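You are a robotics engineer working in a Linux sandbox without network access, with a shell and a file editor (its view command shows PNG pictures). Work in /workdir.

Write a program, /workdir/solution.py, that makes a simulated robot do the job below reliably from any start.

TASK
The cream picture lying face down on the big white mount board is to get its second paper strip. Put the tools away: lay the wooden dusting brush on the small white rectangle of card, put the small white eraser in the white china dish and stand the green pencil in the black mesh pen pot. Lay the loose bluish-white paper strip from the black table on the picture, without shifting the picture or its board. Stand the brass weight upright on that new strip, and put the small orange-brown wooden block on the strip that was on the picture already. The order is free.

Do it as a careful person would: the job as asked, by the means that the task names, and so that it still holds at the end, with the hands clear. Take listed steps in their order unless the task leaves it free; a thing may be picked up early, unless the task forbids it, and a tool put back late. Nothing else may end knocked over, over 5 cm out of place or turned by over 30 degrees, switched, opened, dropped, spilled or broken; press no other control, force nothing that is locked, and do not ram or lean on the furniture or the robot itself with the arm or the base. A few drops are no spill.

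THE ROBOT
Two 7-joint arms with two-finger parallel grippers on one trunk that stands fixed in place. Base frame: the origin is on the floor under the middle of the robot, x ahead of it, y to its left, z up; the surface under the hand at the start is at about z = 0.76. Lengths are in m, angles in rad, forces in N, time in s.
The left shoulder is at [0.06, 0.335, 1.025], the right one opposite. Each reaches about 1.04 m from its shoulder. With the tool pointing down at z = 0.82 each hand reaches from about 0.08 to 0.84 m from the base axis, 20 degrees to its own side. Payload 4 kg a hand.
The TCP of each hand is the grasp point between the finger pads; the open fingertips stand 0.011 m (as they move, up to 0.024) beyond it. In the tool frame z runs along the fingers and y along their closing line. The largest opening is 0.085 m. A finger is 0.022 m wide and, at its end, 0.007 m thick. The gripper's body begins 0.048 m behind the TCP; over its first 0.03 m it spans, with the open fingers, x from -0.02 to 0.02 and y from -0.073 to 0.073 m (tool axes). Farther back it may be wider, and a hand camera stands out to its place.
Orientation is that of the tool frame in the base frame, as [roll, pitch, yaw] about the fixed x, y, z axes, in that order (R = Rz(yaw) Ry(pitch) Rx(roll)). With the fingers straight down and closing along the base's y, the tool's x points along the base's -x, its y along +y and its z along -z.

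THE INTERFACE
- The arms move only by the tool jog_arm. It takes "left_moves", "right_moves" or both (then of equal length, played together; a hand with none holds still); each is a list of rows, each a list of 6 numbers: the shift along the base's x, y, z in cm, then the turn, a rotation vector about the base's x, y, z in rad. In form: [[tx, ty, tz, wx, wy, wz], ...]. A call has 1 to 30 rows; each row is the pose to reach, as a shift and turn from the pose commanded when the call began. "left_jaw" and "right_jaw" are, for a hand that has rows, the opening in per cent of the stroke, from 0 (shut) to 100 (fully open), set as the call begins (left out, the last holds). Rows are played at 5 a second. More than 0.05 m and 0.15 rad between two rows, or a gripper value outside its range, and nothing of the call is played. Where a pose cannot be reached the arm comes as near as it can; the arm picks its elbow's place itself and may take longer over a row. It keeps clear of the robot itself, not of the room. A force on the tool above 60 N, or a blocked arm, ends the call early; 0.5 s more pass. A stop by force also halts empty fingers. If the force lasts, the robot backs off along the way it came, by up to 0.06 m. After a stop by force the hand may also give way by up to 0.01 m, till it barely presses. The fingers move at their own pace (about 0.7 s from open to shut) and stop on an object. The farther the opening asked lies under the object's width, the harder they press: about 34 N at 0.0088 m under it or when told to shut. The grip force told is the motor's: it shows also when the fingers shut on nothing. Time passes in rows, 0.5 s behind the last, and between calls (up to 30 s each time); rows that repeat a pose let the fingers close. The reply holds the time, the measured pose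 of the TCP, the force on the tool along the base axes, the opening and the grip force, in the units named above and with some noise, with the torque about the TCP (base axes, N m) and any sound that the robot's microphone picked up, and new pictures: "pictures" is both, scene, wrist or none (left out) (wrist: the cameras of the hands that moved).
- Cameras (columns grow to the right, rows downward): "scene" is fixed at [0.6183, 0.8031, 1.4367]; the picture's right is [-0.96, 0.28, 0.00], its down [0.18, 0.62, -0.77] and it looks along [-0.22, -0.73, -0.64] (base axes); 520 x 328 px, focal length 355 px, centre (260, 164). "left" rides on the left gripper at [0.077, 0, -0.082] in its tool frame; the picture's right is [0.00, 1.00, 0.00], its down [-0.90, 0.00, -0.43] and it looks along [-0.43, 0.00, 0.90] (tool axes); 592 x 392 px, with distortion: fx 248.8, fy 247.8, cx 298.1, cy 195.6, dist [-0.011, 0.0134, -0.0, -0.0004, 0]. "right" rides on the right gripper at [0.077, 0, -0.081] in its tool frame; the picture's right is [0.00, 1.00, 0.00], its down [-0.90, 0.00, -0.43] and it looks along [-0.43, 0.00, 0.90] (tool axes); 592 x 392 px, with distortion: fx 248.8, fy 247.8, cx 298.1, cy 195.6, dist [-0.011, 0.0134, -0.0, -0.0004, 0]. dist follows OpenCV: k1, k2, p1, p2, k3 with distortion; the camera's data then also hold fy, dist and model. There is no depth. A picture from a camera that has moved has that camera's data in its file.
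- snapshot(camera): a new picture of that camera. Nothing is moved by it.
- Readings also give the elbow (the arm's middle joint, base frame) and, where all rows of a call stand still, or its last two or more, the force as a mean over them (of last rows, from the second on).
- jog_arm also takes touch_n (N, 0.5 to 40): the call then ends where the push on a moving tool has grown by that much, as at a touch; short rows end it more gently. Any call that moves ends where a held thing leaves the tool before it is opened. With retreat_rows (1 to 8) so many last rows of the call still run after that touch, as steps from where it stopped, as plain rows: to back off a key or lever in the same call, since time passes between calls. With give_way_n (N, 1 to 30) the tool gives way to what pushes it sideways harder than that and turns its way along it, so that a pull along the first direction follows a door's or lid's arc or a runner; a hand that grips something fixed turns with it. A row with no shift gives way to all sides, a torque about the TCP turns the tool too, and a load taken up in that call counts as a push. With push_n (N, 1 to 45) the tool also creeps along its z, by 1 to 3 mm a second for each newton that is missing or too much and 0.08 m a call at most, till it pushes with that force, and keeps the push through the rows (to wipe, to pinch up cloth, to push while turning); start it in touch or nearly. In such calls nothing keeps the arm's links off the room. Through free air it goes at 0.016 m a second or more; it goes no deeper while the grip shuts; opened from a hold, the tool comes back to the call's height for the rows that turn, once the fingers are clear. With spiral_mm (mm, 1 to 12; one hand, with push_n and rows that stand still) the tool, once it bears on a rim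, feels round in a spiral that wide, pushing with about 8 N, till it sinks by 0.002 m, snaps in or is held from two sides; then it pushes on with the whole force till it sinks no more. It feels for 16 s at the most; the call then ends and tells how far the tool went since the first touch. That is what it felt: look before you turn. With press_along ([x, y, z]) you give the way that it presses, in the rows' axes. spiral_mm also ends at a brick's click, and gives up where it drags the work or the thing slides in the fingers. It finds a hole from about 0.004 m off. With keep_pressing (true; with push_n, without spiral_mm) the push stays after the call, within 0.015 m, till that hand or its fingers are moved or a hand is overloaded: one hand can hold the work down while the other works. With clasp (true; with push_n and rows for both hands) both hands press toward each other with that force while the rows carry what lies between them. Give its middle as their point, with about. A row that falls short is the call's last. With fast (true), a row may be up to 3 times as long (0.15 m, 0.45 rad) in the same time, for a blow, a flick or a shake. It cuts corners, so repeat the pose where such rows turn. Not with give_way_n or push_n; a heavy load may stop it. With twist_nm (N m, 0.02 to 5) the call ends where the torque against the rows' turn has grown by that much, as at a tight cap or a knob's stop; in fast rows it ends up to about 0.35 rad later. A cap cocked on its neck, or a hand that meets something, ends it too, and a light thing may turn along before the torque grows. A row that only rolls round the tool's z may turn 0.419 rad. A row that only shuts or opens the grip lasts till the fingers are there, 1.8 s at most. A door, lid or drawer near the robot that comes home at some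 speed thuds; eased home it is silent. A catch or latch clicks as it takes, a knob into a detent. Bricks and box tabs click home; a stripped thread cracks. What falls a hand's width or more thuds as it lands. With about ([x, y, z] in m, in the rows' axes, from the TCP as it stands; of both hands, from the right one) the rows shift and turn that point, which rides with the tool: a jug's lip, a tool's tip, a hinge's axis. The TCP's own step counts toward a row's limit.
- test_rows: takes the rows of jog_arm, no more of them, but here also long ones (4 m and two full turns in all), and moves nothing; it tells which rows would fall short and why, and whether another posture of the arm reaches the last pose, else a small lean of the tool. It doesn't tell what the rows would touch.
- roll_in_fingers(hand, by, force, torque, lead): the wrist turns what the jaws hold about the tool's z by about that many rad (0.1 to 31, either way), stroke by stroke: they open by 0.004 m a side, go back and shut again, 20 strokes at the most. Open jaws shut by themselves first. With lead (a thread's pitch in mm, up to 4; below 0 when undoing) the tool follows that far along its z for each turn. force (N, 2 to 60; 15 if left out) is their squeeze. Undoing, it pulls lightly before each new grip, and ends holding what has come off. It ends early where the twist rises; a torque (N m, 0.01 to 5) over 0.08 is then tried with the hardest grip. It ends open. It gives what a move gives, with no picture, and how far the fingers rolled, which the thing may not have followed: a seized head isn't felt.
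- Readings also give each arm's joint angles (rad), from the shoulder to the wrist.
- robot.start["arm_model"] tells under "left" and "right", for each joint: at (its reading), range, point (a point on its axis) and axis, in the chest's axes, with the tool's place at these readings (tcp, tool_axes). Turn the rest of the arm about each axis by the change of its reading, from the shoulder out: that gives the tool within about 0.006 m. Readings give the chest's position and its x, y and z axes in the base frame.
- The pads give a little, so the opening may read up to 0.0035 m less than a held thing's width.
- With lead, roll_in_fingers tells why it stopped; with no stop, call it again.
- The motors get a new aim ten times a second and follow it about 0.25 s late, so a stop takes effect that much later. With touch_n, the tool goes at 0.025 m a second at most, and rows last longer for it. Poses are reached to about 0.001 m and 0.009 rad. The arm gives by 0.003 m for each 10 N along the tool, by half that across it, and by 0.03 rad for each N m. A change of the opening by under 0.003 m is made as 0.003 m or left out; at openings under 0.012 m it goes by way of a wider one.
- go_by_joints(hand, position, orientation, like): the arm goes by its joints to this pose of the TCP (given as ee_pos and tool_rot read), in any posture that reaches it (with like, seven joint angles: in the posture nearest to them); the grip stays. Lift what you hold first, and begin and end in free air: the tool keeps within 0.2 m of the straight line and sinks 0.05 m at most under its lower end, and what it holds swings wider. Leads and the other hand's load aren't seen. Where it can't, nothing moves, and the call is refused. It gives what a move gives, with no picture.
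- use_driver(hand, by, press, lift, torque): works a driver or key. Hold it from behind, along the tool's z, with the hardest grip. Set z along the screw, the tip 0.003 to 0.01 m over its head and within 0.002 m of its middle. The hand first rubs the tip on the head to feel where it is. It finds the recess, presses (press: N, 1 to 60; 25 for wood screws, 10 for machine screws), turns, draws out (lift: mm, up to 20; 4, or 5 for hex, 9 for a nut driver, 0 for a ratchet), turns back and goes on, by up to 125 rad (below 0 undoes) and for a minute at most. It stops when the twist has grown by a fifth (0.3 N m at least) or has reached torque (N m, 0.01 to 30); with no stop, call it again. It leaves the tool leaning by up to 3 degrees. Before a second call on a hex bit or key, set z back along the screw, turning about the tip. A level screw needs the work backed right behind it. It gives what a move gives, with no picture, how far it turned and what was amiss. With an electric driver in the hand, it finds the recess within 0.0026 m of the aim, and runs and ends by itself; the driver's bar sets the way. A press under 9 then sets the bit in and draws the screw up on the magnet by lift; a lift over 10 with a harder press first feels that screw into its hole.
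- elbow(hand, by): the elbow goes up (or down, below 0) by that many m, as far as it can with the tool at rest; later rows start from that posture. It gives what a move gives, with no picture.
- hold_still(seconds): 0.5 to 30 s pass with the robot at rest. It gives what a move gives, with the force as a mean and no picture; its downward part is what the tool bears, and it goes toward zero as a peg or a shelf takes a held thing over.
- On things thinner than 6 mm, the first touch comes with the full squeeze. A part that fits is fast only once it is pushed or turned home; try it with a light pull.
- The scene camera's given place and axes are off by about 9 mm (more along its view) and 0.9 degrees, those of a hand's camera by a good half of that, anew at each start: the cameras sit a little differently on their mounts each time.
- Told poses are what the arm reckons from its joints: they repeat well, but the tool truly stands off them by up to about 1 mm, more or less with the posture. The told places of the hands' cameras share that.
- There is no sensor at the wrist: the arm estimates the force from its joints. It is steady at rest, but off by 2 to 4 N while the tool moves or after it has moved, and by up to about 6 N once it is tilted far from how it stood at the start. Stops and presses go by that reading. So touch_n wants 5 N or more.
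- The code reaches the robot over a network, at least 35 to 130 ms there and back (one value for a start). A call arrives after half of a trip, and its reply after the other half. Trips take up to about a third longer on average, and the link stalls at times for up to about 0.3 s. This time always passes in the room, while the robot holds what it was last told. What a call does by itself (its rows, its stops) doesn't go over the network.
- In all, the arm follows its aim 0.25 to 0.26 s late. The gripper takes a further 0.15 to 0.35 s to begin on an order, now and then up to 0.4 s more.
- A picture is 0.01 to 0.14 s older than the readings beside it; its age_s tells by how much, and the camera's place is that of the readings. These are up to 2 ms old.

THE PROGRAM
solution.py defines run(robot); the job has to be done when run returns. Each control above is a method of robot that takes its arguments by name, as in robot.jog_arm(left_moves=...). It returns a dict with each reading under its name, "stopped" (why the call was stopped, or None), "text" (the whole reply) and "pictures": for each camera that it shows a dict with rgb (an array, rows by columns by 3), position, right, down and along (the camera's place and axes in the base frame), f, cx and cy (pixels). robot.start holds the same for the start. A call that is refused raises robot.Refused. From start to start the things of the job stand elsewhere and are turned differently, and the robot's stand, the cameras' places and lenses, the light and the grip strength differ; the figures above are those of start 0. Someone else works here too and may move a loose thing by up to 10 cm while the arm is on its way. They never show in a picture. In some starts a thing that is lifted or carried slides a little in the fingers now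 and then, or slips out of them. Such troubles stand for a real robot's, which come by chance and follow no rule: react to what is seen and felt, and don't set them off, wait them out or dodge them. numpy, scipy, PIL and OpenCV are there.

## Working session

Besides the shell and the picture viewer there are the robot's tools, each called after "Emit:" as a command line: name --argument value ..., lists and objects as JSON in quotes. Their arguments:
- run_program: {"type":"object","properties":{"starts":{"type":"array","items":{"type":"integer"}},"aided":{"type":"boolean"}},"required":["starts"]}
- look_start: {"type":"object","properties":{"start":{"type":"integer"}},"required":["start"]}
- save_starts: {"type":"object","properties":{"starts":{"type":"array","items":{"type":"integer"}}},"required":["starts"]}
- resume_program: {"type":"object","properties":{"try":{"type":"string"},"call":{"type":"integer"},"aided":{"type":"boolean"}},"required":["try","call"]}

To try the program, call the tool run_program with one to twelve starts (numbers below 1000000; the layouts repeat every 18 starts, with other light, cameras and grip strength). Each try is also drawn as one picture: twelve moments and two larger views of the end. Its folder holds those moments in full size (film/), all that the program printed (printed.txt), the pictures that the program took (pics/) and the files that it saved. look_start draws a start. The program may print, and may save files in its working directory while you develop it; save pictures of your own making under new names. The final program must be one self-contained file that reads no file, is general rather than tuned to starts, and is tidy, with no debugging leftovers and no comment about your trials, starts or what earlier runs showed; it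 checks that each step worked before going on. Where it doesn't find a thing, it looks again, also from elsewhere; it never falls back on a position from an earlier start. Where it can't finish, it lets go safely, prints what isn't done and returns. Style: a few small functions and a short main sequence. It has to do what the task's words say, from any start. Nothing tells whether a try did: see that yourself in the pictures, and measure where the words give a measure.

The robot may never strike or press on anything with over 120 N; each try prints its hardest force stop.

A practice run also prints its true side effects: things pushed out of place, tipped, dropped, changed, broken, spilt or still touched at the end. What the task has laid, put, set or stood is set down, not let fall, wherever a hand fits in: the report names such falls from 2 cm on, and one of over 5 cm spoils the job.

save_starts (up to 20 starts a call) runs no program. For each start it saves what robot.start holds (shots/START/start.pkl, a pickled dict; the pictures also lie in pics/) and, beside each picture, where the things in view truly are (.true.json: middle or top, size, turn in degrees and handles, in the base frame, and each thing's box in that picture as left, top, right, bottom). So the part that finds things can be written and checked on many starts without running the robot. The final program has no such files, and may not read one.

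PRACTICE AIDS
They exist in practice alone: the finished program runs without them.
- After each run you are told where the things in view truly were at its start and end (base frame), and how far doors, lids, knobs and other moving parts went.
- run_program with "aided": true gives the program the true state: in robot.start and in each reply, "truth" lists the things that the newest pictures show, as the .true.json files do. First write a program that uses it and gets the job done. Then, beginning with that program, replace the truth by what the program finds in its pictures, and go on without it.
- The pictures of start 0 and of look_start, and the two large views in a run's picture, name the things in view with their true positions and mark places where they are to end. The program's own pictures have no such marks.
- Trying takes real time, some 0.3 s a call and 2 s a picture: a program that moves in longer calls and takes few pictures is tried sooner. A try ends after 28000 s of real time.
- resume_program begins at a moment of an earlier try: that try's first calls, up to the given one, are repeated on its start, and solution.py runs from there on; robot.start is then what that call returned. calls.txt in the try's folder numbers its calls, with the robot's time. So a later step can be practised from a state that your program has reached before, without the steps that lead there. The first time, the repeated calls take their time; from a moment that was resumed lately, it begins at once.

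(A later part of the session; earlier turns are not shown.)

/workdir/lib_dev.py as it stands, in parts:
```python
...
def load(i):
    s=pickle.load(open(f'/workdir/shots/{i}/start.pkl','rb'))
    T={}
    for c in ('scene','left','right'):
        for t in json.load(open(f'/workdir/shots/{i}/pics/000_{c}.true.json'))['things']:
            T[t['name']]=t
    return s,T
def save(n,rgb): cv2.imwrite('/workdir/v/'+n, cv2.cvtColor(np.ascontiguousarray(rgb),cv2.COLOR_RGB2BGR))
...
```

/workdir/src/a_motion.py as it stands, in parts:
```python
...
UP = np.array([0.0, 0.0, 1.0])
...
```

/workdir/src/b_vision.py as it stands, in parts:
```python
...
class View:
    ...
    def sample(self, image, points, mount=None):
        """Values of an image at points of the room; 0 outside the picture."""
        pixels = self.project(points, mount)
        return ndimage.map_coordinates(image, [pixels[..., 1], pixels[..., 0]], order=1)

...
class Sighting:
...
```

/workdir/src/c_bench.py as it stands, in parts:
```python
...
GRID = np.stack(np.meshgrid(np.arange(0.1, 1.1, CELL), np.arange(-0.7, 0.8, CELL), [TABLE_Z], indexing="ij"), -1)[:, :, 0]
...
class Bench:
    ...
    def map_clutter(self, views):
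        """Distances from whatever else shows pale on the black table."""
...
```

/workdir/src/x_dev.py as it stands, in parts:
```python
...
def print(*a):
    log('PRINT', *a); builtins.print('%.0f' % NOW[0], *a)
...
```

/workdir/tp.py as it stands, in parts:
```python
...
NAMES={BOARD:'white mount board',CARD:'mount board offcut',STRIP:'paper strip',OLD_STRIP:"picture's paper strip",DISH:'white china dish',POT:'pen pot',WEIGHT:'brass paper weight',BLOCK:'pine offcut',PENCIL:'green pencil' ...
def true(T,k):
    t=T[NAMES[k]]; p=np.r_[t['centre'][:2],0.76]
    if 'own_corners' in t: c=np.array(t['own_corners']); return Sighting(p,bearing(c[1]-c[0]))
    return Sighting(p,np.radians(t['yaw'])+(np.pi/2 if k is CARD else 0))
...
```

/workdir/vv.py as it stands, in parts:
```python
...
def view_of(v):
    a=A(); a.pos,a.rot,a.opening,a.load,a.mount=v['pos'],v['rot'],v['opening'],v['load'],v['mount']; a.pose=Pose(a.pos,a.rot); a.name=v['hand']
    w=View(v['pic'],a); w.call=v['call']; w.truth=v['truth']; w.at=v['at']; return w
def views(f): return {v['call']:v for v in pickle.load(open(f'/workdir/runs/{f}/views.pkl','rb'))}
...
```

```bash
cd /workdir && cat src/d_jobs.py; cat src/x_dev.py
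```

```text
# ---------------------------------------------------------------- taking and setting down

@dataclass
class Hold:
    """A place to take a thing: how far along it, how wide it is there, and the fingertips' height."""
    along: float
    width: float
    tips: float
    cost: float = 0.0

    @property
    def opening(self):
        return self.width + 0.02

    def grips(self, kind):
        """Costs and tool poses in the thing's frame."""
        for yaw, pitch in product(np.arange(0, 6.28, np.pi if kind.period else np.pi / 8), np.arange(-6, 7) * 0.13):
            rot = attitude(yaw, pitch)
            tips = [self.along, 0, self.tips + 0.011 * abs(np.sin(pitch)) + 0.004 * np.cos(pitch)]
            yield self.cost + abs(pitch) + pitch ** 2, Pose(tips - rot[:, 2] * (finger_reach(self.width) - 0.004), rot)


@dataclass
class Job:
    words: str
    thing: Kind
    home: Kind
    do: Callable
    check: Callable
    holds: tuple = ()
    rests: Callable = None
    slack: tuple = ()


class Plan(NamedTuple):
    cost: float
    arm: Arm = None
    hold: Hold = None
    grip: Pose = None
    rest: Pose = None


def strain(bench, arm, pose, opening, *ignored):
    """How awkward a pose is; infinite where it is out of reach or the hand would touch something."""
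    if not (arm.reaches(*pose) and arm.reaches(*pose.raised(0.03))):
        return np.inf
    points = pose.place(hand_points(opening))
    gap = bench.clearance(points, *ignored).min()
    wrist = pose.pos - arm.hand * pose.rot[:, 2]
    crossing = ramp(-arm.side * wrist[1], -0.3, 0.7)
    return 0.004 / gap + 0.06 * abs(arm.split(*pose)[1]) + crossing if gap > 0.002 else np.inf


def choose(bench, job):
    """The easiest pairing of arm, grip and resting place."""
    thing, home = bench.frame(job.thing), bench.frame(job.home)
    hollow = [DISH] if job.home is DISH else []
    picks = [Plan(cost + strain(bench, arm, thing @ grip, hold.opening, job.thing), arm, hold, grip)
             for arm, hold in product(bench.arms, job.holds) for cost, grip in hold.grips(job.thing)]
    best = Plan(np.inf)
    for pick in sorted(picks, key=lambda pick: pick.cost):
        for cost, rest in job.rests(pick.hold):
            if pick.cost + cost < best.cost:
                cost += pick.cost + strain(bench, pick.arm, home @ rest @ pick.grip, pick.hold.opening, job.thing, *hollow)
                best = pick._replace(cost=cost, rest=rest) if cost < best.cost else best
    if best.arm is None:
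        raise Setback(f"no hand can take the {job.thing.name} to the {job.home.name}")
    return best


def approach(bench, arm, kind, grip, opening):
    """Bring the fingers just above a thing, looking from ever closer; gives the pose to take it at."""
    bench.travel(arm, bench.frame(kind) @ grip)
    for heights in ((0.11, 0.06), ()):
        moved = bench.locate(bench.view(arm), kind)
        if moved is None or moved > 0.015:
            raise Setback(f"the {kind.name} is not where it was")
        pose = bench.frame(kind) @ grip
        if heights:
            arm.move(*map(pose.raised, heights), step=0.025, opening=max(opening, 0.05))
    arm.move(pose.raised(0.05), opening=opening)
    return pose


def holding(arm, width):
    return width - 0.005 < arm.opening < width + 0.005


def take(bench, kind, plan):
    arm = plan.arm
    pose = approach(bench, arm, kind, plan.grip, plan.hold.opening)
    arm.move(pose, step=0.005, touch_n=8)
    if np.linalg.norm(arm.pos - pose.pos) > 0.003:
        raise Setback(f"the fingers did not get down to the {kind.name}")
    arm.grip(0)
    if not holding(arm, plan.hold.width):
        arm.grip(plan.hold.opening)
        raise Setback(f"the fingers did not close on the {kind.name}")
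    body = lattice(np.multiply([(-0.5, -0.5, 0), (0.5, 0.5, 1)], kind.size))
    arm.load = [(body - plan.grip.pos) @ plan.grip.rot]
    return pose


def carry(bench, arm, kind, goal, width):
    """Take the load to above the goal, no higher than what stands in the way demands."""
    points = np.concatenate([hand_points(width), *arm.load])

    def headroom(pose):
        for lift in np.arange(0, 0.25, 0.01):
            lifted = Pose(arm.within_reach(*pose.raised(lift)), pose.rot).place(points)
            if lifted[:, 2].min() > TABLE_Z + 0.022 and bench.clearance(lifted, kind).min() > 0.012:
                break
        return lift

    way = [arm.pose] + arm.path([goal], 0.02)
    lifts = ndimage.maximum_filter1d([headroom(pose) for pose in way], 5)
    if not arm.move(*map(Pose.raised, way, lifts), step=0.022) or not holding(arm, width):
        raise Setback(f"the {kind.name} did not get all the way")


def set_down(arm, pose, hold):
    """Lower the load until it bears, and let go."""
    if np.linalg.norm((arm.pos - pose.pos)[:2]) > 0.002:
        arm.move(pose.raised(arm.pos[2] - pose.pos[2]), step=0.015)
    if arm.move(pose.raised(0.012), step=0.005, touch_n=7):
        arm.move(pose.raised(0.002 if hold.width == 0.02 else -0.008), step=0.001, touch_n=5)
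    if not holding(arm, hold.width) or np.linalg.norm(arm.pos - pose.pos) > 0.02:
        raise Setback("the load did not get down to its place")
    arm.grip(hold.width + 0.014)
    arm.load = []
    arm.move(arm.pose.raised(0.03), step=0.012)


def watch(bench, arm, kind):
    """Look at the place that the hand is over; the other hand helps with things that stand high."""
    if bench.locate(bench.view(arm), kind) is None and kind.size[2] > 0.005:
        helper = bench.other(arm)
        bench.swing(helper, bench.vantage(helper, bench.at[kind].pos, 0.45, (1.0, 1.1, 1.2)))
        if bench.locate(bench.view(helper), kind) is None:
            raise Setback(f"the {kind.name} is not where it was")


def transfer(bench, job):
    plan = choose(bench, job)
    arm, width = plan.arm, plan.hold.width
    origin = take(bench, job.thing, plan)
    try:
        for _ in range(3):
            goal = bench.frame(job.home) @ plan.rest @ plan.grip
            carry(bench, arm, job.thing, goal, width)
            watch(bench, arm, job.home)
            now = bench.frame(job.home) @ plan.rest @ plan.grip
            if np.linalg.norm(now.pos - goal.pos) < 0.01:
                return set_down(arm, now, plan.hold)
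        raise Setback(f"the {job.home.name} keeps moving")
    finally:
        if arm.load and holding(arm, width):
            carry(bench, arm, job.thing, origin, width)
            set_down(arm, origin, plan.hold)
        arm.load = []
        bench.at[job.thing] = Sighting(arm.pos * [1, 1, 0] + UP * TABLE_Z, bench.at[job.thing].yaw)


# ---------------------------------------------------------------- the paper strip

def strip_goal(bench):
    """A place on the picture beside the first strip, on the side of the board's middle."""
    first = bench.at[OLD_STRIP]
    along, across, _ = first.offset(bench.at[BOARD].pos)
    return Sighting(first.at(along, np.copysign(0.072, across)), first.yaw)


def lay_strip(bench, job):
    """Arch the strip's leading end between the fingers, draw it over the picture and let it down."""
    strip, goal = bench.at[STRIP], strip_goal(bench)
    ahead = np.sign(strip.offset(goal.pos)[0])
    home = Pose(goal.at(0, 0, FLOORS[BOARD]), turn(UP * (strip.yaw + wrap(goal.yaw - strip.yaw, np.pi))))
    grips = [Pose(np.array([ahead * (STRIP.size[0] / 2 - 0.04), 0, finger_reach(STROKE)]), attitude(side * np.pi / 2))
             for side in (1, -1)]
    plan = min((Plan(sum(strain(bench, arm, frame @ grip, STROKE) for frame in (bench.frame(STRIP), home)), arm, None, grip)
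                for arm, grip in product(bench.arms, grips)), key=lambda plan: plan.cost)
    if plan.cost == np.inf:
        raise Setback("no hand can draw the strip onto the picture")
    arm = plan.arm
    pose = approach(bench, arm, STRIP, plan.grip, STROKE)
    if arm.move(pose.raised(0.008), step=0.005, touch_n=8):
        arm.move(pose.raised(-0.006), step=0.002, touch_n=5)
    if abs(arm.pos[2] - pose.pos[2]) > 0.005:
        raise Setback("the fingers did not get down to the strip")
    arm.jog([[0] * 6] * 2, push_n=8)
    arm.jog([[0] * 6] * 6, 0.055, push_n=8)
    height = finger_reach(0.055) - finger_reach(STROKE)
    start, end = pose.raised(height + 0.02), (home @ plan.grip).raised(height + 0.02)
    arm.move(start, step=0.004)
    mark(bench, arm, 'lifted')
    arm.move(end, step=0.012)
    mark(bench, arm, 'end')
    arm.move(end.raised(-0.013), step=0.004)
    arm.grip(STROKE)
    arm.move(end.raised(0.03), step=0.01)
    bench.at[NEW_STRIP] = goal


# ---------------------------------------------------------------- the jobs

def lengthwise(shifts, rolls=(0,)):
    """Costs and poses for lying along a flat thing near its middle; a rolled thing comes down on one edge."""
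    return [(3 * (abs(shift) + abs(skew) + abs(roll)),
             Pose(np.array([shift, 0, 0.029 * abs(roll)]), turn(UP * (flip + skew)) @ turn([roll, 0, 0])))
            for shift, roll, skew, flip in product(shifts, rolls, (0, 0.12, -0.12), (0, np.pi))]


def any_way_round(hold):
    return [(0.0, Pose(np.zeros(3), turn(UP * yaw))) for yaw in np.arange(0, 6.28, np.pi / 12)]


def on_end(hold):
    """Poses for the pencil on the pot's floor, leaning away from the hand."""
    rot = turn([0, -np.copysign(np.pi / 2 - 0.35, hold.along), 0])
    foot = np.array([-np.copysign(PENCIL.size[0] / 2, hold.along), 0, PENCIL.size[2] / 2])
    standing = Pose([-np.copysign(0.015, hold.along), 0, 0.004] - rot @ foot, rot)
    return [(cost, pose @ standing) for cost, pose in any_way_round(hold)]


def is_home(bench, job):
    return (np.abs(bench.at[job.home].offset(bench.at[job.thing].pos)[:2]) < job.slack).all()


def lies_there(bench, job):
    """Whether a fresh look shows the thing at its place."""
    for kind in (job.home, job.thing):
        if kind not in bench.at:
            bench.find(kind)
    if np.linalg.norm(bench.at[job.thing].pos - bench.at[job.home].pos) > 0.15:
        return False
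    view = bench.look_at(bench.at[job.home].pos)
    bench.locate(view, job.home)
    if bench.locate(view, job.thing) is None:
        bench.find(job.thing)
    return is_home(bench, job)


def strip_lies_there(bench, job):
    if OLD_STRIP not in bench.at:
        bench.find(OLD_STRIP)
    if NEW_STRIP in bench.at:
        view = bench.look_at(bench.at[BOARD].pos, 0.27)
        if bench.locate(view, NEW_STRIP) is not None:
            return (np.abs(strip_goal(bench).offset(bench.at[NEW_STRIP].pos)[:2]) < job.slack).all()
    return False


def stands_in_pot(bench, job):
    """Whether the pencil's green shows along a line that leans out of the pot."""
    if np.linalg.norm(bench.at[PENCIL].pos - bench.at[POT].pos) > 0.07:
        return False
    view = bench.look_at(bench.at[POT].pos, 0.36)
    bench.locate(view, POT)
    pot, green = bench.at[POT].pos, blur(view.map("green"), 1.0)
    share = 0
    for foot, lean, skew in product((0.0, 0.015, 0.03), np.arange(0, 6.28, 0.04), (-0.6, -0.3, 0, 0.3, 0.6)):
        low, high = pot - heading(lean + skew) * foot, pot + heading(lean) * 0.033 + UP * POT.size[2]
        line = low + np.outer(np.linspace(0.06, 0.145, 20), (high - low) / np.linalg.norm(high - low))
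        share = max(share, view.sample(green, line).mean())
    log('share', share)
    return share > 0.4


JOBS = [
    Job("put the eraser in the dish", ERASER, DISH, transfer, lies_there,
        (Hold(0, 0.017, 0.003),), any_way_round, (0.035, 0.035)),
    Job("lay the brush on the card", BRUSH, CARD, transfer, lies_there,
        (Hold(-0.035, 0.018, 0.0015), Hold(0.04, 0.054, 0.0015, 0.5)),
        lambda hold: lengthwise([0], np.arange(-4, 5) * 0.1), (0.03, 0.02)),
    Job("put the block on the first strip", BLOCK, OLD_STRIP, transfer, lies_there,
        (Hold(0, 0.02, 0.003), Hold(-0.02, 0.02, 0.003, 0.3), Hold(0.02, 0.02, 0.003, 0.3)),
        lambda hold: lengthwise([0, 0.05, -0.05]), (0.11, 0.012)),
    Job("lay the second strip on the picture", STRIP, BOARD, lay_strip, strip_lies_there, slack=(0.025, 0.025)),
    Job("stand the weight on the second strip", WEIGHT, NEW_STRIP, transfer, lies_there,
        (Hold(0, 0.05, 0.003), Hold(0, 0.021, 0.024, 1.0)), any_way_round, (0.11, 0.012)),
    Job("stand the pencil in the pot", PENCIL, POT, transfer, stands_in_pot,
        (Hold(-0.055, 0.0075, 0.0005), Hold(0.05, 0.0075, 0.0005)), on_end),
]


def see_through(bench, job):
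    """Work at a job until a look shows it done; False if that cannot be reached."""
    troubled = False
    for attempt in range(7):
        try:
            for kind in (job.home, job.thing) if troubled else ():
                bench.find(kind)
            troubled = False
            if job.check(bench, job):
                return True
            if attempt < 6:
                job.do(bench, job)
        except (Setback, bench.robot.Refused) as trouble:
            print(f"{job.words}: {trouble}")
            troubled = True
    return False


def run(robot):
    bench = Bench(robot)
    bench.survey()
    undone = [job for job in JOBS if not see_through(bench, job)]
    for arm in bench.arms:
        bench.park(arm)
    print("Not done: " + "; ".join(job.words for job in undone) if undone else "All done.")


import pickle, time, traceback, builtins
DEV = dict(jobs=None)
LOG = []
TRUTH = {}
VIEWS = []
NAMES = {BOARD: 'white mount board', CARD: 'mount board offcut', STRIP: 'paper strip', NEW_STRIP: 'paper strip', OLD_STRIP: "picture's paper strip", DISH: 'white china dish', POT: 'pen pot', WEIGHT: 'brass paper weight', BLOCK: 'pine offcut', PENCIL: 'green pencil', ERASER: 'eraser', BRUSH: 'flat dusting brush'}
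NOW = [0.0, 0]
def log(*a):
    LOG.append('%6.1f #%d ' % tuple(NOW) + ' '.join(str(x) for x in a))
def print(*a):
    log('PRINT', *a); builtins.print('%.0f' % NOW[0], *a)
def note_truth(r):
    for t in r.get('truth') or []:
        o = TRUTH.get(t['name'])
        if o and np.linalg.norm(np.subtract(o['centre'], t['centre'])) > 0.0015:
            log('   truth', t['name'], o['centre'], '->', t['centre'], 'yaw', o.get('yaw'), t.get('yaw'), 'tilt', t.get('tilt'), t.get('top_z'))
        if not o or np.linalg.norm(np.subtract(o['centre'], t['centre'])) > 0.0015: TRUTH[t['name']] = t
        LAST[t['name']] = t
LAST = {}
class Logged:
    def __init__(s, robot): s.robot = robot; s.start = robot.start; s.Refused = robot.Refused; note_truth(robot.start)
    def __getattr__(s, name):
        def call(**k):
            NOW[1] += 1
            try: r = getattr(s.robot, name)(**k)
            except s.robot.Refused as e:
                log('REFUSED', name, str(e)[:300]); raise
            NOW[0] = r.get('time', NOW[0])
            if name != 'snapshot':
                h = k.get('hand') or ('left' if 'left_moves' in k else 'right')
                log(name, h[0], len(k.get(h + '_moves', [])), {a: (round(b, 1) if isinstance(b, float) else b) for a, b in k.items() if a in ('touch_n', 'push_n', h + '_jaw')},
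                    np.round(r[h + '_ee_pos'], 4).tolist(), 'w%.4f' % r[h + '_gripper_width'], 'F', np.round(r[h + '_ft_force']).astype(int).tolist(), 'q', np.round(r[h + '_joint angles'], 1).tolist(), (r['stopped'] or '')[:90],
                    *[l[:160] for l in r['text'].split('\n') if 'sound' in l or 'short' in l or 'heard' in l])
            note_truth(r)
            return r
        return call
def mark(bench, arm, tag):
    bench.robot.snapshot(camera='scene'); bench.view(arm)
    t = LAST.get('paper strip'); log('MARK', tag, t and (t['corners'], t['top_z'], t['lies_open']))
def _err(kind, s):
    t = LAST.get(NAMES[kind])
    if not t: return ''
    d = (s.pos - t['centre'])[:2] * 1000
    return 'err %.1f %.1f' % tuple(d)
_view, _locate, _spot, _choose, _run = Bench.view, Bench.locate, Bench.spot, choose, run
def view_(s, arm):
    v = _view(s, arm); VIEWS.append(dict(call=NOW[1], hand=arm.name, pic=v.picture, pos=arm.pos, rot=arm.rot, opening=arm.opening, load=arm.load, mount=arm.mount, at={k.name: (p.pos, p.yaw) for k, p in s.at.items()}, truth=dict(LAST)))
    return v
def locate_(s, view, kind, *a):
    m = _locate(s, view, kind, *a); p = s.at[kind]
    log('  locate', kind.name, None if m is None else 'moved %.4f score %.2f' % (m, p.score), np.round(p.pos[:2], 4).tolist(), 'yaw %.0f' % np.degrees(p.yaw), _err(kind, p)); return m
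def spot_(s, views, kind):
    ok = _spot(s, views, kind); p = s.at.get(kind)
    log('  spot', kind.name, ok, *(('score %.2f' % p.score, np.round(p.pos[:2], 4).tolist(), _err(kind, p)) if ok else ())); return ok
def choose_(bench, job):
    p = _choose(bench, job); log('PLAN', job.thing.name, p.arm.name, 'cost %.2f' % p.cost, p.hold, 'pitch %.2f' % np.arctan2(p.grip.rot[2, 0], -p.grip.rot[2, 2])); return p
Bench.view, Bench.locate, Bench.spot, choose = view_, locate_, spot_, choose_
def run(robot):
    if DEV['jobs']: JOBS[:] = [JOBS[i] for i in DEV['jobs']]
    try: _run(Logged(robot))
    except Exception: print(traceback.format_exc())
    finally:
        open('log.txt', 'w').write('\n'.join(LOG) + '\n'); pickle.dump(VIEWS, open('views.pkl', 'wb'))
```

View /workdir/start0/pics/000_scene.png

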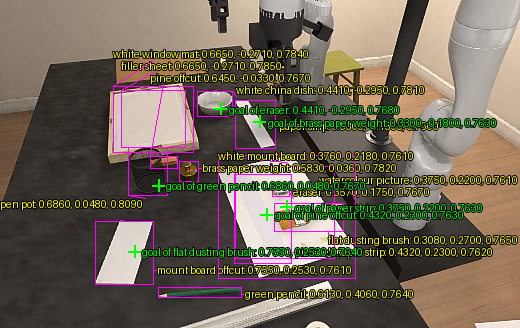

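```bash
cd /workdir && ls runs | tail -20; ls runs/010_start4 runs/010_start4/film; cat tp.py vv.py te.py; ls shots/0 shots/0/pics; python3 -c "
import json
t=json.load(open('shots/0/pics/000_scene.true.json'))
for x in (t if isinstance(t,list) else t.get('things',t)): print(x)
" | cut -c1-600
```

```text
002_start0
003_start0
004_start0
005_start0
006_start0
007_start0
008_start0
008_start17
008_start6
008_start8
009_start0
009_start8
010_start1
010_start2
010_start3
010_start4
010_start5
010_start6
runs/010_start4:
calls.txt
film
film.png
log.txt
pics
printed.txt
solution.py
views.pkl

runs/010_start4/film:
00_0s.png
01_28s.png
02_47s.png
03_84s.png
04_101s.png
05_136s.png
06_163s.png
07_203s.png
08_241s.png
09_309s.png
10_351s.png
11_430s.png
import sys,types,time,numpy as np
from lib_dev import load
M=types.ModuleType('M'); sys.modules['M']=M
exec(''.join(open('src/'+f).read() for f in('a_motion.py','b_vision.py','c_bench.py','d_jobs.py')),M.__dict__)
from M import *
NAMES={BOARD:'white mount board',CARD:'mount board offcut',STRIP:'paper strip',OLD_STRIP:"picture's paper strip",DISH:'white china dish',POT:'pen pot',WEIGHT:'brass paper weight',BLOCK:'pine offcut',PENCIL:'green pencil',ERASER:'eraser',BRUSH:'flat dusting brush'}
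def true(T,k):
    t=T[NAMES[k]]; p=np.r_[t['centre'][:2],0.76]
    if 'own_corners' in t: c=np.array(t['own_corners']); return Sighting(p,bearing(c[1]-c[0]))
    return Sighting(p,np.radians(t['yaw'])+(np.pi/2 if k is CARD else 0))
def bench_of(i):
    s,T=load(i)
    class Rb: start=s
    b=Bench(Rb); b.at={k:true(T,k) for k in NAMES}
    c=np.array(T['white mount board']['centre'])+[0.289,-0.489,0]; solid=(abs(GRID[...,0]-c[0])<0.132)&(abs(GRID[...,1]-c[1])<0.197)
    b.clutter=(ndimage.distance_transform_edt(~solid)-0.5)*CELL
    return b
def pitch(r): return np.arctan2(r[2,0],-r[2,2])
if __name__=='__main__':
  for i in map(int,sys.argv[1:]):
    b=bench_of(i); o=[]; t=time.time()
    for j in JOBS:
        if j.thing is STRIP: b.at[NEW_STRIP]=strip_goal(b); continue
        try:
            p=choose(b,j); a=b.frame(j.thing)@p.grip; g=b.frame(j.home)@p.rest@p.grip
            gap=b.clearance(a.place(hand_points(p.hold.opening)),j.thing).min()
            o.append('%s %s c%.1f h%d p%.2f/%.2f tw%.1f/%.1f g%d'%(j.thing.name[:3],p.arm.name[0],p.cost,j.holds.index(p.hold),pitch(a.rot),pitch(g.rot),p.arm.split(*a)[1],p.arm.split(*g)[1],gap*1000))
            r=b.frame(j.home)@p.rest; b.at[j.thing]=Sighting(np.r_[r.pos[:2],.76],bearing(r.rot[:,0]))
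        except Setback as e: o.append('!!'+j.thing.name); b.at.pop(j.thing)
    print(i,' | '.join(o),'%.0fs'%(time.time()-t))
# vv.py folder cols scale call... [map names]: montage of saved views
import sys,pickle,types,numpy as np,cv2
from lib_dev import save
from tp import M
from M import *
class A: pass
def view_of(v):
    a=A(); a.pos,a.rot,a.opening,a.load,a.mount=v['pos'],v['rot'],v['opening'],v['load'],v['mount']; a.pose=Pose(a.pos,a.rot); a.name=v['hand']
    w=View(v['pic'],a); w.call=v['call']; w.truth=v['truth']; w.at=v['at']; return w
def views(f): return {v['call']:v for v in pickle.load(open(f'/workdir/runs/{f}/views.pkl','rb'))}
if __name__=='__main__':
    cols,sc=int(sys.argv[1]),float(sys.argv[2]); ims=[]
    for a in sys.argv[3:]:
        if '_' in a: V=views(a); continue
        c,*maps=a.split(':'); w=view_of(V[int(c)])
        im=w.picture['rgb'].copy(); im[(w.clear>0)^(cv2.erode(w.clear,np.ones((3,3)))>0)]=(255,0,0)
        for im in [im]+[(np.dstack([w.map(m) for m in (n.split('+')*3)[:3]])*255).astype('u1') for n in maps]:
            im=cv2.resize(im,None,fx=sc,fy=sc,interpolation=cv2.INTER_AREA if sc<1 else cv2.INTER_CUBIC); cv2.putText(im,a,(4,14),0,0.5,(255,255,0),1); ims.append(im)
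    while len(ims)%cols: ims.append(ims[0]*0)
    save('m.png',np.vstack([np.hstack(ims[i:i+cols]) for i in range(0,len(ims),cols)]))
from vv import *
from tp import true
import itertools,glob
K={'both':ERASER,'sl':Kind('e',ERASER.size,{'sleeve':oblong(0.038,0.018,0.013,0.013)},0.0025,0.2),'sl2':Kind('e',ERASER.size,{'sleeve':oblong(0.036,0.018,0.014,0.014)},0.002,0.2)}
for f in sys.argv[1:]:
  for c,v in views(f).items():
    if c>45 or 'eraser' not in v['truth']: continue
    w=view_of(v); T=v['truth']; e=true(T,ERASER); d=true(T,DISH); br=true(T,BRUSH); b=true(T,BOARD)
    if T['eraser']['centre'][2]>0.78: continue
    ok=lambda q:((BOARD.outside(b,q)<0.05)&(BRUSH.outside(br,q)>0.005))|(DISH.outside(d,q)<-0.03)
    o=''
    for n,k in K.items():
        t=refine(w,k,e); fl=detect(w,k,w.eye,0.3,lambda q:ok(q)&(np.linalg.norm(q-e.pos,axis=-1)>0.035))
        o+=' | %s %.2f (%.0f,%.0f,%.0f) f%.2f%s'%(n,t.score,*(e.offset(t.pos)[:2]*1000),np.degrees(t.yaw-e.yaw),fl.score,'D' if DISH.outside(d,fl.pos)<0 else ' ')
    print(f,c,'h%.2f'%(w.eye[2]-.76),'dish' if DISH.outside(d,e.pos)<0 else '    ',o)
shots/0:
pics
start.pkl

shots/0/pics:
000_left.json
000_left.png
000_left.true.json
000_right.json
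000_right.png
000_right.true.json
000_scene.json
000_scene.png
000_scene.true.json
{'name': 'flat dusting brush', 'centre': [0.308, 0.27, 0.765], 'size': [0.175, 0.058, 0.009], 'yaw': 0.0, 'tilt': 1, 'foot_top_z': [0.76, 0.77], 'handles': [[0.27, 0.27, 0.765]], 'box': [274, 203, 343, 231]}
{'name': 'mount board offcut', 'centre': [0.755, 0.253, 0.761], 'size': [0.08, 0.17, 0.001], 'yaw': 163.0, 'tilt': 0, 'foot_top_z': [0.76, 0.761], 'box': [95, 221, 153, 284]}
{'name': 'eraser', 'centre': [0.357, 0.175, 0.767], 'size': [0.043, 0.017, 0.013], 'yaw': -4.0, 'tilt': 0, 'foot_top_z': [0.76, 0.773], 'box': [272, 187, 289, 196]}
{'name': 'white china dish', 'centre': [0.441, -0.295, 0.781], 'size': [0.124, 0.121, 0.041], 'yaw': -168.0, 'tilt': 0, 'foot_top_z': [0.76, 0.801], 'box': [197, 91, 232, 116]}
{'name': 'green pencil', 'centre': [0.613, 0.406, 0.764], 'size': [0.17, 0.008, 0.007], 'yaw': -11.0, 'tilt': 0, 'foot_top_z': [0.76, 0.767], 'box': [158, 287, 241, 297]}
{'name': 'pen pot', 'centre': [0.686, 0.048, 0.809], 'size': [0.08, 0.08, 0.098], 'yaw': 148.0, 'tilt': 0, 'foot_top_z': [0.76, 0.858], 'box': [128, 147, 167, 195]}
{'name': 'paper strip', 'centre': [0.33, -0.18, 0.76], 'corners': [[0.358, -0.328, 0.761], [0.348, -0.031, 0.761], [0.302, -0.032, 0.76], [0.312, -0.329, 0.76]], 'top_z': 0.762, 'own_corners': [[0.302, -0.032, 0.76], [0.312, -0.329, 0.76], [0.358, -0.328, 0.761], [0.348, -0.031, 0.761]], 'lies_open': 1.0, 'box': [235, 100, 275, 148]}
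{'name': 'watercolour picture', 'centre': [0.375, 0.22, 0.761], 'corners': [[0.462, 0.082, 0.762], [0.451, 0.365, 0.762], [0.287, 0.359, 0.762], [0.298, 0.076, 0.762]], 'top_z': 0.762, 'own_corners': [[0.287, 0.359, 0.762], [0.298, 0.076, 0.762], [0.462, 0.082, 0.762], [0.451, 0.365, 0.762]], 'lies_open': 1.0, 'box': [235, 166, 334, 258]}
{'name': 'brass paper weight', 'centre': [0.583, 0.036, 0.782], 'size': [0.05, 0.05, 0.044], 'yaw': -160.0, 'tilt': 0, 'foot_top_z': [0.76, 0.804], 'box': [179, 161, 198, 181]}
{'name': 'pine offcut', 'centre': [0.645, -0.033, 0.767], 'size': [0.075, 0.02, 0.014], 'yaw': -1.0, 'tilt': 0, 'foot_top_z': [0.76, 0.774], 'box': [150, 156, 177, 168]}
{'name': "picture's paper strip", 'centre': [0.432, 0.23, 0.762], 'corners': [[0.462, 0.083, 0.762], [0.449, 0.38, 0.762], [0.403, 0.378, 0.763], [0.415, 0.081, 0.763]], 'top_z': 0.763, 'own_corners': [[0.403, 0.378, 0.763], [0.415, 0.081, 0.763], [0.462, 0.083, 0.762], [0.449, 0.38, 0.762]], 'lies_open': 1.0, 'box': [234, 174, 291, 263]}
{'name': 'white mount board', 'centre': [0.376, 0.218, 0.761], 'size': [0.365, 0.234, 0.001], 'yaw': -88.0, 'tilt': 0, 'foot_top_z': [0.76, 0.761], 'box': [218, 155, 355, 278]}
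{'name': 'near turn button', 'centre': [0.54, -0.283, 0.792], 'handles': [[0.54, -0.288, 0.794]], 'moves': 'turns', 'axis': [0.0, 0.0, 1.0], 'pivot': [0.54, -0.271, 0.79], 'now': 0.0, 'shut_open': [0.0, 90.0]}
{'name': 'left turn button', 'centre': [0.653, -0.081, 0.792], 'handles': [[0.648, -0.081, 0.794]], 'moves': 'turns', 'axis': [0.0, 0.0, 1.0], 'pivot': [0.665, -0.081, 0.79], 'now': 0.0, 'shut_open': [0.0, 90.0]}
{'name': 'filler sheet', 'centre': [0.665, -0.271, 0.785], 'corners': [[0.76, -0.426, 0.785], [0.76, -0.116, 0.785], [0.57, -0.116, 0.785], [0.57, -0.426, 0.785]], 'top_z': 0.786, 'own_corners': [[0.57, -0.116, 0.785], [0.57, -0.426, 0.785], [0.76, -0.426, 0.785], [0.76, -0.116, 0.785]], 'lies_open': 1.0, 'box': [121, 90, 185, 147]}
{'name': 'white window mat', 'centre': [0.665, -0.271, 0.784], 'size': [0.365, 0.234, 0.001], 'yaw': -90.0, 'tilt': 0, 'foot_top_z': [0.783, 0.785], 'box': [113, 86, 193, 152]}
```

```bash
cd /workdir && grep -h "eraser" runs/009_*/log.txt runs/010_*/log.txt | grep -E "spot|locate" | awk '{$1="";print}' | cut -c1-100 | head -70; grep -v -E "^ *[0-9.]+ #[0-9]+ (jog|go_by)" runs/010_start4/log.txt | head -50 | cut -c1-170
```

```text
 #16 spot eraser True score 0.55 [0.3551, 0.174] err -1.9 -1.0
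 #19 locate eraser moved 0.0013 score 0.45 [0.3555, 0.1745] yaw -2 err -1.5 -0.5
 #21 locate eraser moved 0.0024 score 0.46 [0.3566, 0.1744] yaw -6 err -0.4 -0.6
 #35 locate eraser None [0.4415, -0.2951] yaw -6 err -0.5 -0.1
 #37 locate eraser None [0.4415, -0.2951] yaw -6 err -0.5 -0.1
 #39 locate eraser moved 0.0073 score 0.33 [0.4385, -0.2971] yaw 3 err -3.5 -2.1
 #16 spot eraser True score 0.61 [0.4502, 0.168] err -2.8 -0.0
 #19 locate eraser moved 0.0036 score 0.42 [0.4519, 0.167] yaw 3 err -1.1 -1.0
 #21 locate eraser moved 0.0020 score 0.36 [0.4526, 0.1671] yaw -0 err -0.4 -0.9
 #35 locate eraser moved 0.0063 score 0.34 [0.535, -0.2049] yaw 14 err -2.0 -1.9
 #16 spot eraser True score 0.57 [0.3985, 0.193] err 1.5 2.0
 #18 locate eraser moved 0.0033 score 0.52 [0.3997, 0.1899] yaw 19 err 2.7 -1.1
 #20 locate eraser moved 0.0014 score 0.53 [0.4006, 0.1903] yaw 20 err 3.6 -0.7
 #34 locate eraser moved 0.0276 score 0.38 [0.4948, -0.1811] yaw -47 err 1.8 -3.1
 #16 spot eraser True score 0.55 [0.3715, 0.2382] err -1.5 -3.8
 #18 locate eraser moved 0.0010 score 0.56 [0.3711, 0.2381] yaw 77 err -1.9 -3.9
 #20 locate eraser moved 0.0008 score 0.58 [0.3705, 0.2381] yaw 76 err -2.5 -3.9
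 #35 locate eraser moved 0.0344 score 0.41 [0.5035, -0.1435] yaw 153 err 0.5 -3.5
 #16 spot eraser True score 0.56 [0.433, 0.1821] err 2.0 -2.9
 #19 locate eraser moved 0.0024 score 0.46 [0.4317, 0.1839] yaw 132 err 0.7 -1.1
 #21 locate eraser moved 0.0026 score 0.44 [0.4331, 0.1831] yaw 135 err 2.1 -1.9
 #34 locate eraser moved 0.0213 score 0.34 [0.5351, -0.2929] yaw 181 err -0.9 -0.9
 #16 spot eraser True score 0.50 [0.3264, 0.2021] err -1.6 -2.9
 #19 locate eraser moved 0.0021 score 0.46 [0.3246, 0.2012] yaw 56 err -3.4 -3.8
 #21 locate eraser moved 0.0012 score 0.43 [0.3237, 0.201] yaw 57 err -4.3 -4.0
 #36 locate eraser None [0.4018, -0.4166] yaw 57 err -5.2 1.4
 #38 locate eraser None [0.4018, -0.4166] yaw 57 err -5.2 1.4
 #40 locate eraser None [0.4018, -0.4166] yaw 57 err -5.2 1.4
 #42 locate eraser None [0.4018, -0.4166] yaw 57 err -5.2 1.4
 #44 spot eraser False
 #46 spot eraser False
 #49 spot eraser True score 0.33 [0.4041, 0.5914] err -2.9 1009.4
 #55 locate eraser None [0.4041, 0.5914] yaw 42 err -2.9 1009.4
 #57 locate eraser None [0.4041, 0.5914] yaw 42 err -2.9 1009.4
 #59 locate eraser None [0.4041, 0.5914] yaw 42 err -2.9 1009.4
 #61 spot eraser False
 #63 spot eraser False
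 #66 spot eraser False
 #68 spot eraser False
 #70 spot eraser False
 #72 spot eraser False
 #74 spot eraser False
 #76 spot eraser False
 #78 spot eraser False
 #80 spot eraser False
 #83 spot eraser False
 #85 spot eraser False
 #87 spot eraser False
 #89 spot eraser False
 #91 spot eraser True score 0.39 [0.5497, -0.0636] err 142.7 354.4
 #95 locate eraser None [0.5497, -0.0636] yaw 4 err 142.7 354.4
 #97 locate eraser None [0.5497, -0.0636] yaw 4 err 142.7 354.4
 #99 locate eraser moved 0.0214 score 0.33 [0.5545, -0.0812] yaw 12 err 147.5 336.8
 #103 locate eraser moved 0.0033 score 0.34 [0.5525, -0.0827] yaw 10 err 145.5 335.3
 #107 locate eraser moved 0.0006 score 0.33 [0.5521, -0.0823] yaw 10 err 145.1 335.7
 #111 locate eraser moved 0.0005 score 0.35 [0.5525, -0.0826] yaw 10 err 145.5 335.4
 #16 spot eraser True score 0.53 [0.3806, 0.1878] err -1.4 -1.2
 #19 locate eraser moved 0.0016 score 0.52 [0.381, 0.1866] yaw 77 err -1.0 -2.4
 #21 locate eraser moved 0.0050 score 0.49 [0.3826, 0.1906] yaw 75 err 0.6 1.6
 #35 locate eraser moved 0.0310 score 0.35 [0.4863, -0.2324] yaw 13 err -3.7 -1.4
 #16 spot eraser True score 0.54 [0.3284, 0.0875] err 2.4 1.5
 #19 locate eraser moved 0.0012 score 0.55 [0.3291, 0.0879] yaw 40 err 3.1 1.9
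 #21 locate eraser moved 0.0007 score 0.55 [0.3287, 0.0876] yaw 40 err 2.7 1.6
 #35 locate eraser moved 0.0225 score 0.37 [0.4001, -0.4573] yaw -13 err 4.1 0.7
  28.1 #10   spot board True score 0.81 [0.3801, 0.2151] err 4.1 -2.9
  47.5 #16   spot card True score 0.86 [0.7754, 0.3003] err 0.4 1.3
  47.5 #16   spot loose strip True score 0.91 [0.3315, -0.1812] err 1.5 -1.2
  47.5 #16   spot first strip True score 0.72 [0.4327, 0.2309] err 0.7 -0.1
  47.5 #16   spot dish True score 0.66 [0.4021, -0.4195] err 2.1 -0.5
  47.5 #16   spot pen pot True score 0.43 [0.7119, 0.0675] err 0.9 0.5
  47.5 #16   spot weight True score 0.77 [0.4327, -0.1277] err 0.7 1.3
  47.5 #16   spot block True score 0.80 [0.5967, -0.0133] err 2.7 -1.3
  47.5 #16   spot pencil True score 0.66 [0.5725, 0.2424] err 0.5 2.4
  47.5 #16   spot brush True score 0.85 [0.3071, 0.2699] err -0.9 -0.1
  47.5 #16   spot eraser True score 0.50 [0.3264, 0.2021] err -1.6 -2.9
  47.5 #16 PLAN eraser right cost 0.84 Hold(along=0, width=0.017, tips=0.003, cost=0.0) pitch 0.00
  69.6 #19   locate eraser moved 0.0021 score 0.46 [0.3246, 0.2012] yaw 56 err -3.4 -3.8
  71.7 #21   locate eraser moved 0.0012 score 0.43 [0.3237, 0.201] yaw 57 err -4.3 -4.0
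  84.2 #25    truth eraser [0.328, 0.205, 0.767] -> [0.396, -0.323, 0.819] yaw 57.0 1.0 tilt 1 None
  85.9 #26    truth eraser [0.396, -0.323, 0.819] -> [0.408, -0.421, 0.819] yaw 1.0 -15.0 tilt 1 None
  85.9 #27   locate dish moved 0.0035 score 0.44 [0.4014, -0.4161] yaw 0 err 1.4 2.9
  87.1 #28    truth eraser [0.408, -0.421, 0.819] -> [0.407, -0.417, 0.819] yaw -15.0 -15.0 tilt 1 None
  89.4 #29    truth eraser [0.407, -0.417, 0.819] -> [0.407, -0.419, 0.78] yaw -15.0 -15.0 tilt 1 None
  92.5 #30    truth eraser [0.407, -0.419, 0.78] -> [0.407, -0.418, 0.772] yaw -15.0 -15.0 tilt 1 None
  99.6 #36   locate dish moved 0.0014 score 0.83 [0.4001, -0.4167] yaw 0 err 0.1 2.3
  99.6 #36   locate eraser None [0.4018, -0.4166] yaw 57 err -5.2 1.4
 100.8 #38   locate eraser None [0.4018, -0.4166] yaw 57 err -5.2 1.4
 104.5 #40   locate eraser None [0.4018, -0.4166] yaw 57 err -5.2 1.4
 110.6 #42   locate eraser None [0.4018, -0.4166] yaw 57 err -5.2 1.4
 113.5 #44   spot eraser False
 115.8 #46   spot eraser False
 121.9 #49   spot eraser True score 0.33 [0.4041, 0.5914] err -2.9 1009.4
 121.9 #49 PRINT put the eraser in the dish: no hand can take the eraser to the dish
 126.9 #52   locate dish moved 0.0003 score 0.82 [0.4003, -0.4169] yaw 0 err 0.3 2.1
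 131.2 #55   locate eraser None [0.4041, 0.5914] yaw 42 err -2.9 1009.4
 135.8 #57   locate eraser None [0.4041, 0.5914] yaw 42 err -2.9 1009.4
 143.8 #59   locate eraser None [0.4041, 0.5914] yaw 42 err -2.9 1009.4
 147.4 #61   spot eraser False
 149.7 #63   spot eraser False
 157.8 #66   spot eraser False
 160.0 #68   spot eraser False
 162.8 #70   spot eraser False
 164.7 #72   spot eraser False
 168.5 #74   spot eraser False
 172.3 #76   spot eraser False
 174.2 #78   spot eraser False
 177.8 #80   spot eraser False
 185.5 #83   spot eraser False
 187.5 #85   spot eraser False
 191.3 #87   spot eraser False
 196.2 #89   spot eraser False
 198.2 #91   spot eraser True score 0.39 [0.5497, -0.0636] err 142.7 354.4
 198.2 #91 PRINT put the eraser in the dish: no hand can take the eraser to the dish
 200.3 #93   locate dish moved 0.0002 score 0.83 [0.4001, -0.4168] yaw 0 err 0.1 2.2
```

```bash
cd /workdir && cat > tc.py <<'E'
# clutter map of a run's survey
from vv import *
from tp import true,NAMES
ims=[]
for f in sys.argv[1:]:
    V=views(f); cs=sorted(V)[:6]; W=[view_of(V[c]) for c in cs]
    last=V[sorted(V)[6]]
    for w in W: w.arm.mount=[V[c]['mount'] for c in sorted(V)[6:] if V[c]['hand']==w.arm.name][0]
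    class B(Bench):
        def __init__(s): s.at={}
    b=B(); names={k.name:k for k in list(NAMES)}
    b.at={names[n]:Sighting(*p) for n,p in last['at'].items() if n in names and n!='eraser'}
    b.map_clutter(W)
    pts=GRID+UP*0.01
    seen=np.array([w.sample(w.clear,pts)>0.99 for w in W]); rgb=np.array([np.dstack([w.sample(w.rgb[...,i],pts) for i in range(3)]) for w in W])
    im=(rgb*seen[...,None]).sum(0)/np.maximum(seen.sum(0),1)[...,None]
    im[b.clutter<0]=im[b.clutter<0]*0.5+[127,0,0]
    ims.append(cv2.resize(im[::-1,::-1].clip(0,255).astype('u1'),None,fx=2,fy=2))
save('m.png',np.vstack([np.hstack(ims[i:i+2]) for i in range(0,len(ims),2)]))
E
python3 tc.py 010_start4 010_start1 010_start2 010_start6
```

```text
(no output)
```

View /workdir/v/m.png

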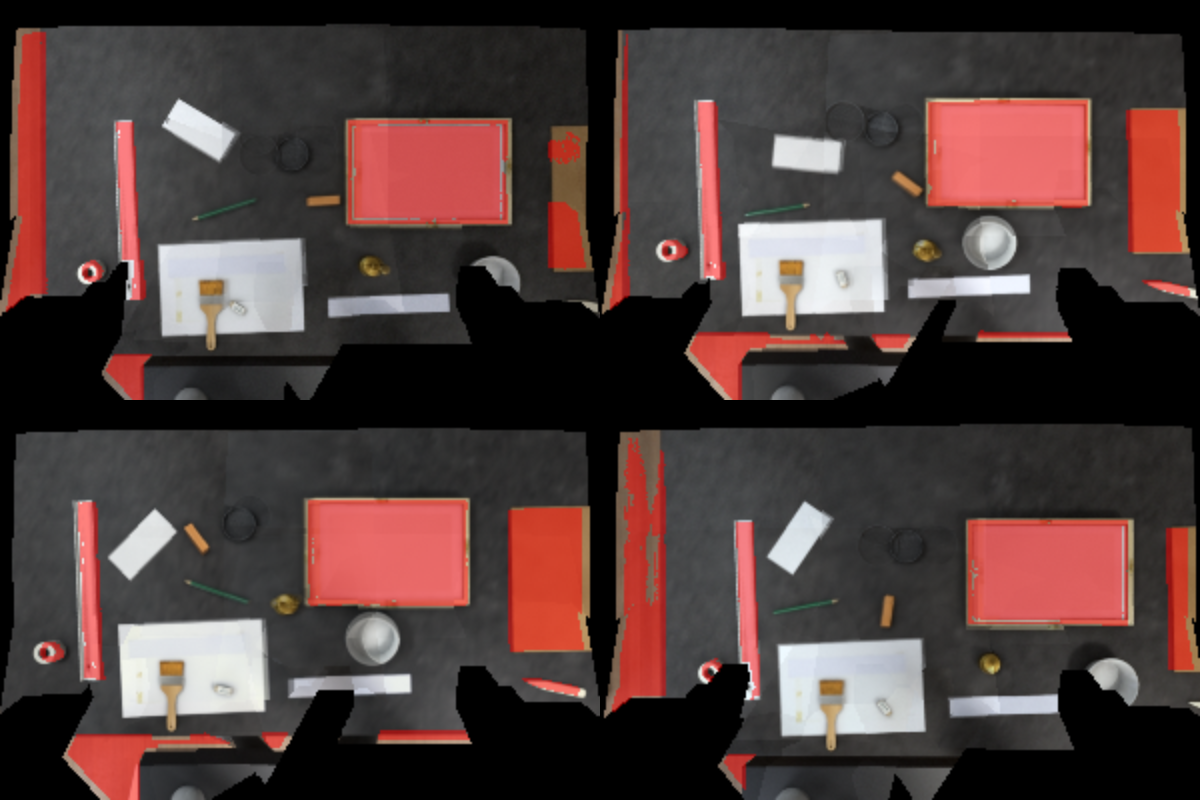

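```bash
cd /workdir && for f in runs/009_start0 runs/009_start8 runs/010_start{1,2,3,5,6}; do echo == $f; awk '/PLAN pencil/{p=1} p' $f/log.txt | grep -E "PLAN|touch_n': 8|_jaw': 0.0|share|PRINT" | cut -c1-150; done; grep -h "locate" runs/009_*/log.txt runs/010_*/log.txt | awk '{k=$4" "($5~/strip|pot/?$5:""); s=($0~/None/)?"-":$0; if(s!="-"){match($0,/score [0-9.]+/); s=substr($0,RSTART+7,3)}; a[k]=a[k]" "s} END{for(k in a) print k,":",a[k]}'
```

```text
== runs/009_start0
 224.9 #116 PLAN pencil left cost 0.79 Hold(along=0.05, width=0.0075, tips=0.0005, cost=0.0) pitch 0.00
 234.6 #122 jog_arm l 11 {'touch_n': 8} [0.6629, 0.3961, 0.7841] w0.0273 F [0, 1, 0] q [-0.1, 1.0, -0.0, 1.2, -0.0, 1.0, 0.3] 
 235.7 #123 jog_arm l 1 {'left_jaw': 0.0} [0.6629, 0.3962, 0.7844] w0.0083 F [1, 1, -1] q [-0.1, 1.0, 0.0, 1.2, -0.0, 1.0, 0.3] 
 274.1 #136 PRINT share 0.9999841
 277.8 #137 PRINT All done.
== runs/009_start8
 211.0 #114 PLAN pencil left cost 0.43 Hold(along=0.05, width=0.0075, tips=0.0005, cost=0.0) pitch 0.00
 221.2 #120 jog_arm l 11 {'touch_n': 8} [0.7281, 0.3793, 0.7855] w0.0271 F [0, -2, 1] q [-0.1, 1.1, 0.0, 0.8, -0.0, 1.2, 0.0] 
 222.5 #121 jog_arm l 1 {'left_jaw': 0.0} [0.728, 0.3791, 0.7857] w0.0084 F [-1, -2, 2] q [-0.1, 1.1, 0.0, 0.8, -0.0, 1.2, 0.0] 
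 257.7 #134 PRINT share 0.99999535
 261.2 #135 PRINT All done.
== runs/010_start1
 223.5 #108 PLAN pencil left cost 0.37 Hold(along=-0.055, width=0.0075, tips=0.0005, cost=0.0) pitch 0.00
 235.2 #114 jog_arm l 10 {'touch_n': 8} [0.5656, 0.4042, 0.7848] w0.0272 F [0, -1, 1] q [-0.1, 0.8, 0.0, 1.6, -0.0, 0.8, -1.6] 
 236.6 #115 jog_arm l 1 {'left_jaw': 0.0} [0.5655, 0.4041, 0.7848] w0.0084 F [1, -1, 0] q [-0.1, 0.8, 0.0, 1.6, -0.0, 0.7, -1.6] 
 276.8 #130 share 0.9999938
 280.8 #131 PRINT All done.
== runs/010_start2
 211.2 #109 PLAN pencil left cost 0.35 Hold(along=0.05, width=0.0075, tips=0.0005, cost=0.0) pitch 0.00
 222.2 #115 jog_arm l 11 {'touch_n': 8} [0.639, 0.308, 0.7842] w0.0272 F [0, 0, 2] q [0.0, 0.9, 0.0, 1.3, -0.0, 0.9, -1.3] 
 223.4 #116 jog_arm l 1 {'left_jaw': 0.0} [0.6391, 0.308, 0.7843] w0.0085 F [0, 0, 2] q [0.0, 0.9, 0.0, 1.3, -0.0, 0.9, -1.3] 
 259.8 #129 share 0.99999505
 263.4 #130 PRINT All done.
== runs/010_start3
 229.4 #111 PLAN pencil left cost 0.88 Hold(along=0.05, width=0.0075, tips=0.0005, cost=0.0) pitch -0.13
 242.2 #117 jog_arm l 11 {'touch_n': 8} [0.7445, 0.1639, 0.7863] w0.0280 F [-2, -1, 0] q [0.2, 1.2, -0.0, 0.6, -0.1, 1.3, -1.6] 
 247.8 #118 jog_arm l 1 {'left_jaw': 0.0} [0.7457, 0.1636, 0.7922] w0.0000 F [-3, 0, 6] q [0.2, 1.2, -0.0, 0.6, -0.1, 1.3, -1.6] 
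 249.5 #119 PRINT stand the pencil in the pot: the fingers did not close on the pencil
 260.0 #125 PLAN pencil left cost 1.04 Hold(along=0.05, width=0.0075, tips=0.0005, cost=0.0) pitch -0.26
 272.3 #131 jog_arm l 10 {'touch_n': 8} [0.7509, 0.1653, 0.7872] w0.0272 F [0, 0, 0] q [0.1, 1.2, 0.0, 0.6, -0.3, 1.3, -1.5] 
 273.7 #132 jog_arm l 1 {'left_jaw': 0.0} [0.7508, 0.1653, 0.7874] w0.0085 F [-1, 0, 0] q [0.1, 1.2, 0.0, 0.6, -0.3, 1.3, -1.5] 
 308.3 #145 share 0.9999922
 311.9 #146 PRINT All done.
== runs/010_start5
 243.5 #122 PLAN pencil left cost 0.35 Hold(along=0.05, width=0.0075, tips=0.0005, cost=0.0) pitch 0.00
 254.3 #128 jog_arm l 11 {'touch_n': 8} [0.661, 0.3839, 0.7849] w0.0272 F [1, 0, 2] q [-0.1, 0.9, 0.0, 1.2, -0.0, 1.0, -1.1] 
 255.6 #129 jog_arm l 1 {'left_jaw': 0.0} [0.661, 0.384, 0.7848] w0.0085 F [1, 0, 2] q [-0.1, 0.9, 0.0, 1.2, -0.0, 1.0, -1.1] 
 293.3 #142 share 0.9999297
 296.6 #143 PRINT All done.
== runs/010_start6
 256.4 #127 PLAN pencil left cost 0.44 Hold(along=-0.055, width=0.0075, tips=0.0005, cost=0.0) pitch 0.00
 268.1 #133 jog_arm l 11 {'touch_n': 8} [0.5693, 0.3378, 0.7845] w0.0281 F [0, -2, 4] q [-0.0, 0.8, -0.0, 1.6, 0.0, 0.7, 1.4] 
 269.4 #134 jog_arm l 1 {'left_jaw': 0.0} [0.5702, 0.3379, 0.785] w0.0084 F [1, 0, 4] q [-0.0, 0.8, -0.0, 1.6, 0.0, 0.7, 1.4] 
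 312.2 #149 share 0.99999666
 316.1 #150 PRINT All done.
block  :  .84 .88 .83 .71 .83 .81 .86 .82 .81 .83 .83 .78 .84 .64 .84 .83 .84 .79 .74 .84 .83 .81 .84 .82 .79 .81
card  :  - .81 - .79 - .76 - .79 - .78 - .78 - .80 .78 .79 - .78
pencil  :  .64 .63 .60 .58 .54 .50 .65 .64 .63 .63 .65 .62 .61 .65 .58 .61 .65 .72 .27
first strip :  .20 .72 .80 - .79 - .76 - .79 .79 - .78 - .72 - .75 - .72
weight  :  .71 .59 .78 .73 .65 .87 .77 .68 .88 .74 .60 .89 .78 .68 .79 .86 .79 .82 .82 .60 .88 .85 .79 .87 .71 .60 .78
pen pot :  - .41 .54 - .39 .54 - .42 .47 - .44 .50 .62 - .44 .50 - .36 .56 - .32 .51 - .34 .46
second strip :  .70 .29 - .75 .41 .70 .82 .53 .74 .76 .44 .69 .82 .44 .75 .72 .22 .66 .74 .73 .35 .66 .65 .41 .62
brush  :  .83 .76 .84 .87 .79 .76 .84 .79 .79 .84 .79 .83 .87 .79 .78 .83 .76 .76 .83 .79 .71 .84 .75 .80 .77 .81 .75 .77
loose strip :  .86 .51 .86 .49 .85 .53 .86 .48 .86 .53 .85 .52 .85 .51 .85 .53
dish  :  .49 .77 .50 .86 .55 .84 .49 .84 .54 .80 .44 .83 .82 .83 .84 .83 .82 .53 .90 .46 .80
eraser  :  .45 .46 - - .33 .42 .36 .34 .52 .53 .38 .56 .58 .41 .46 .44 .34 .46 .43 - - - - - - - - - .33 .34 .33 .35 .52 .49 .35 .55 .55 .37
```

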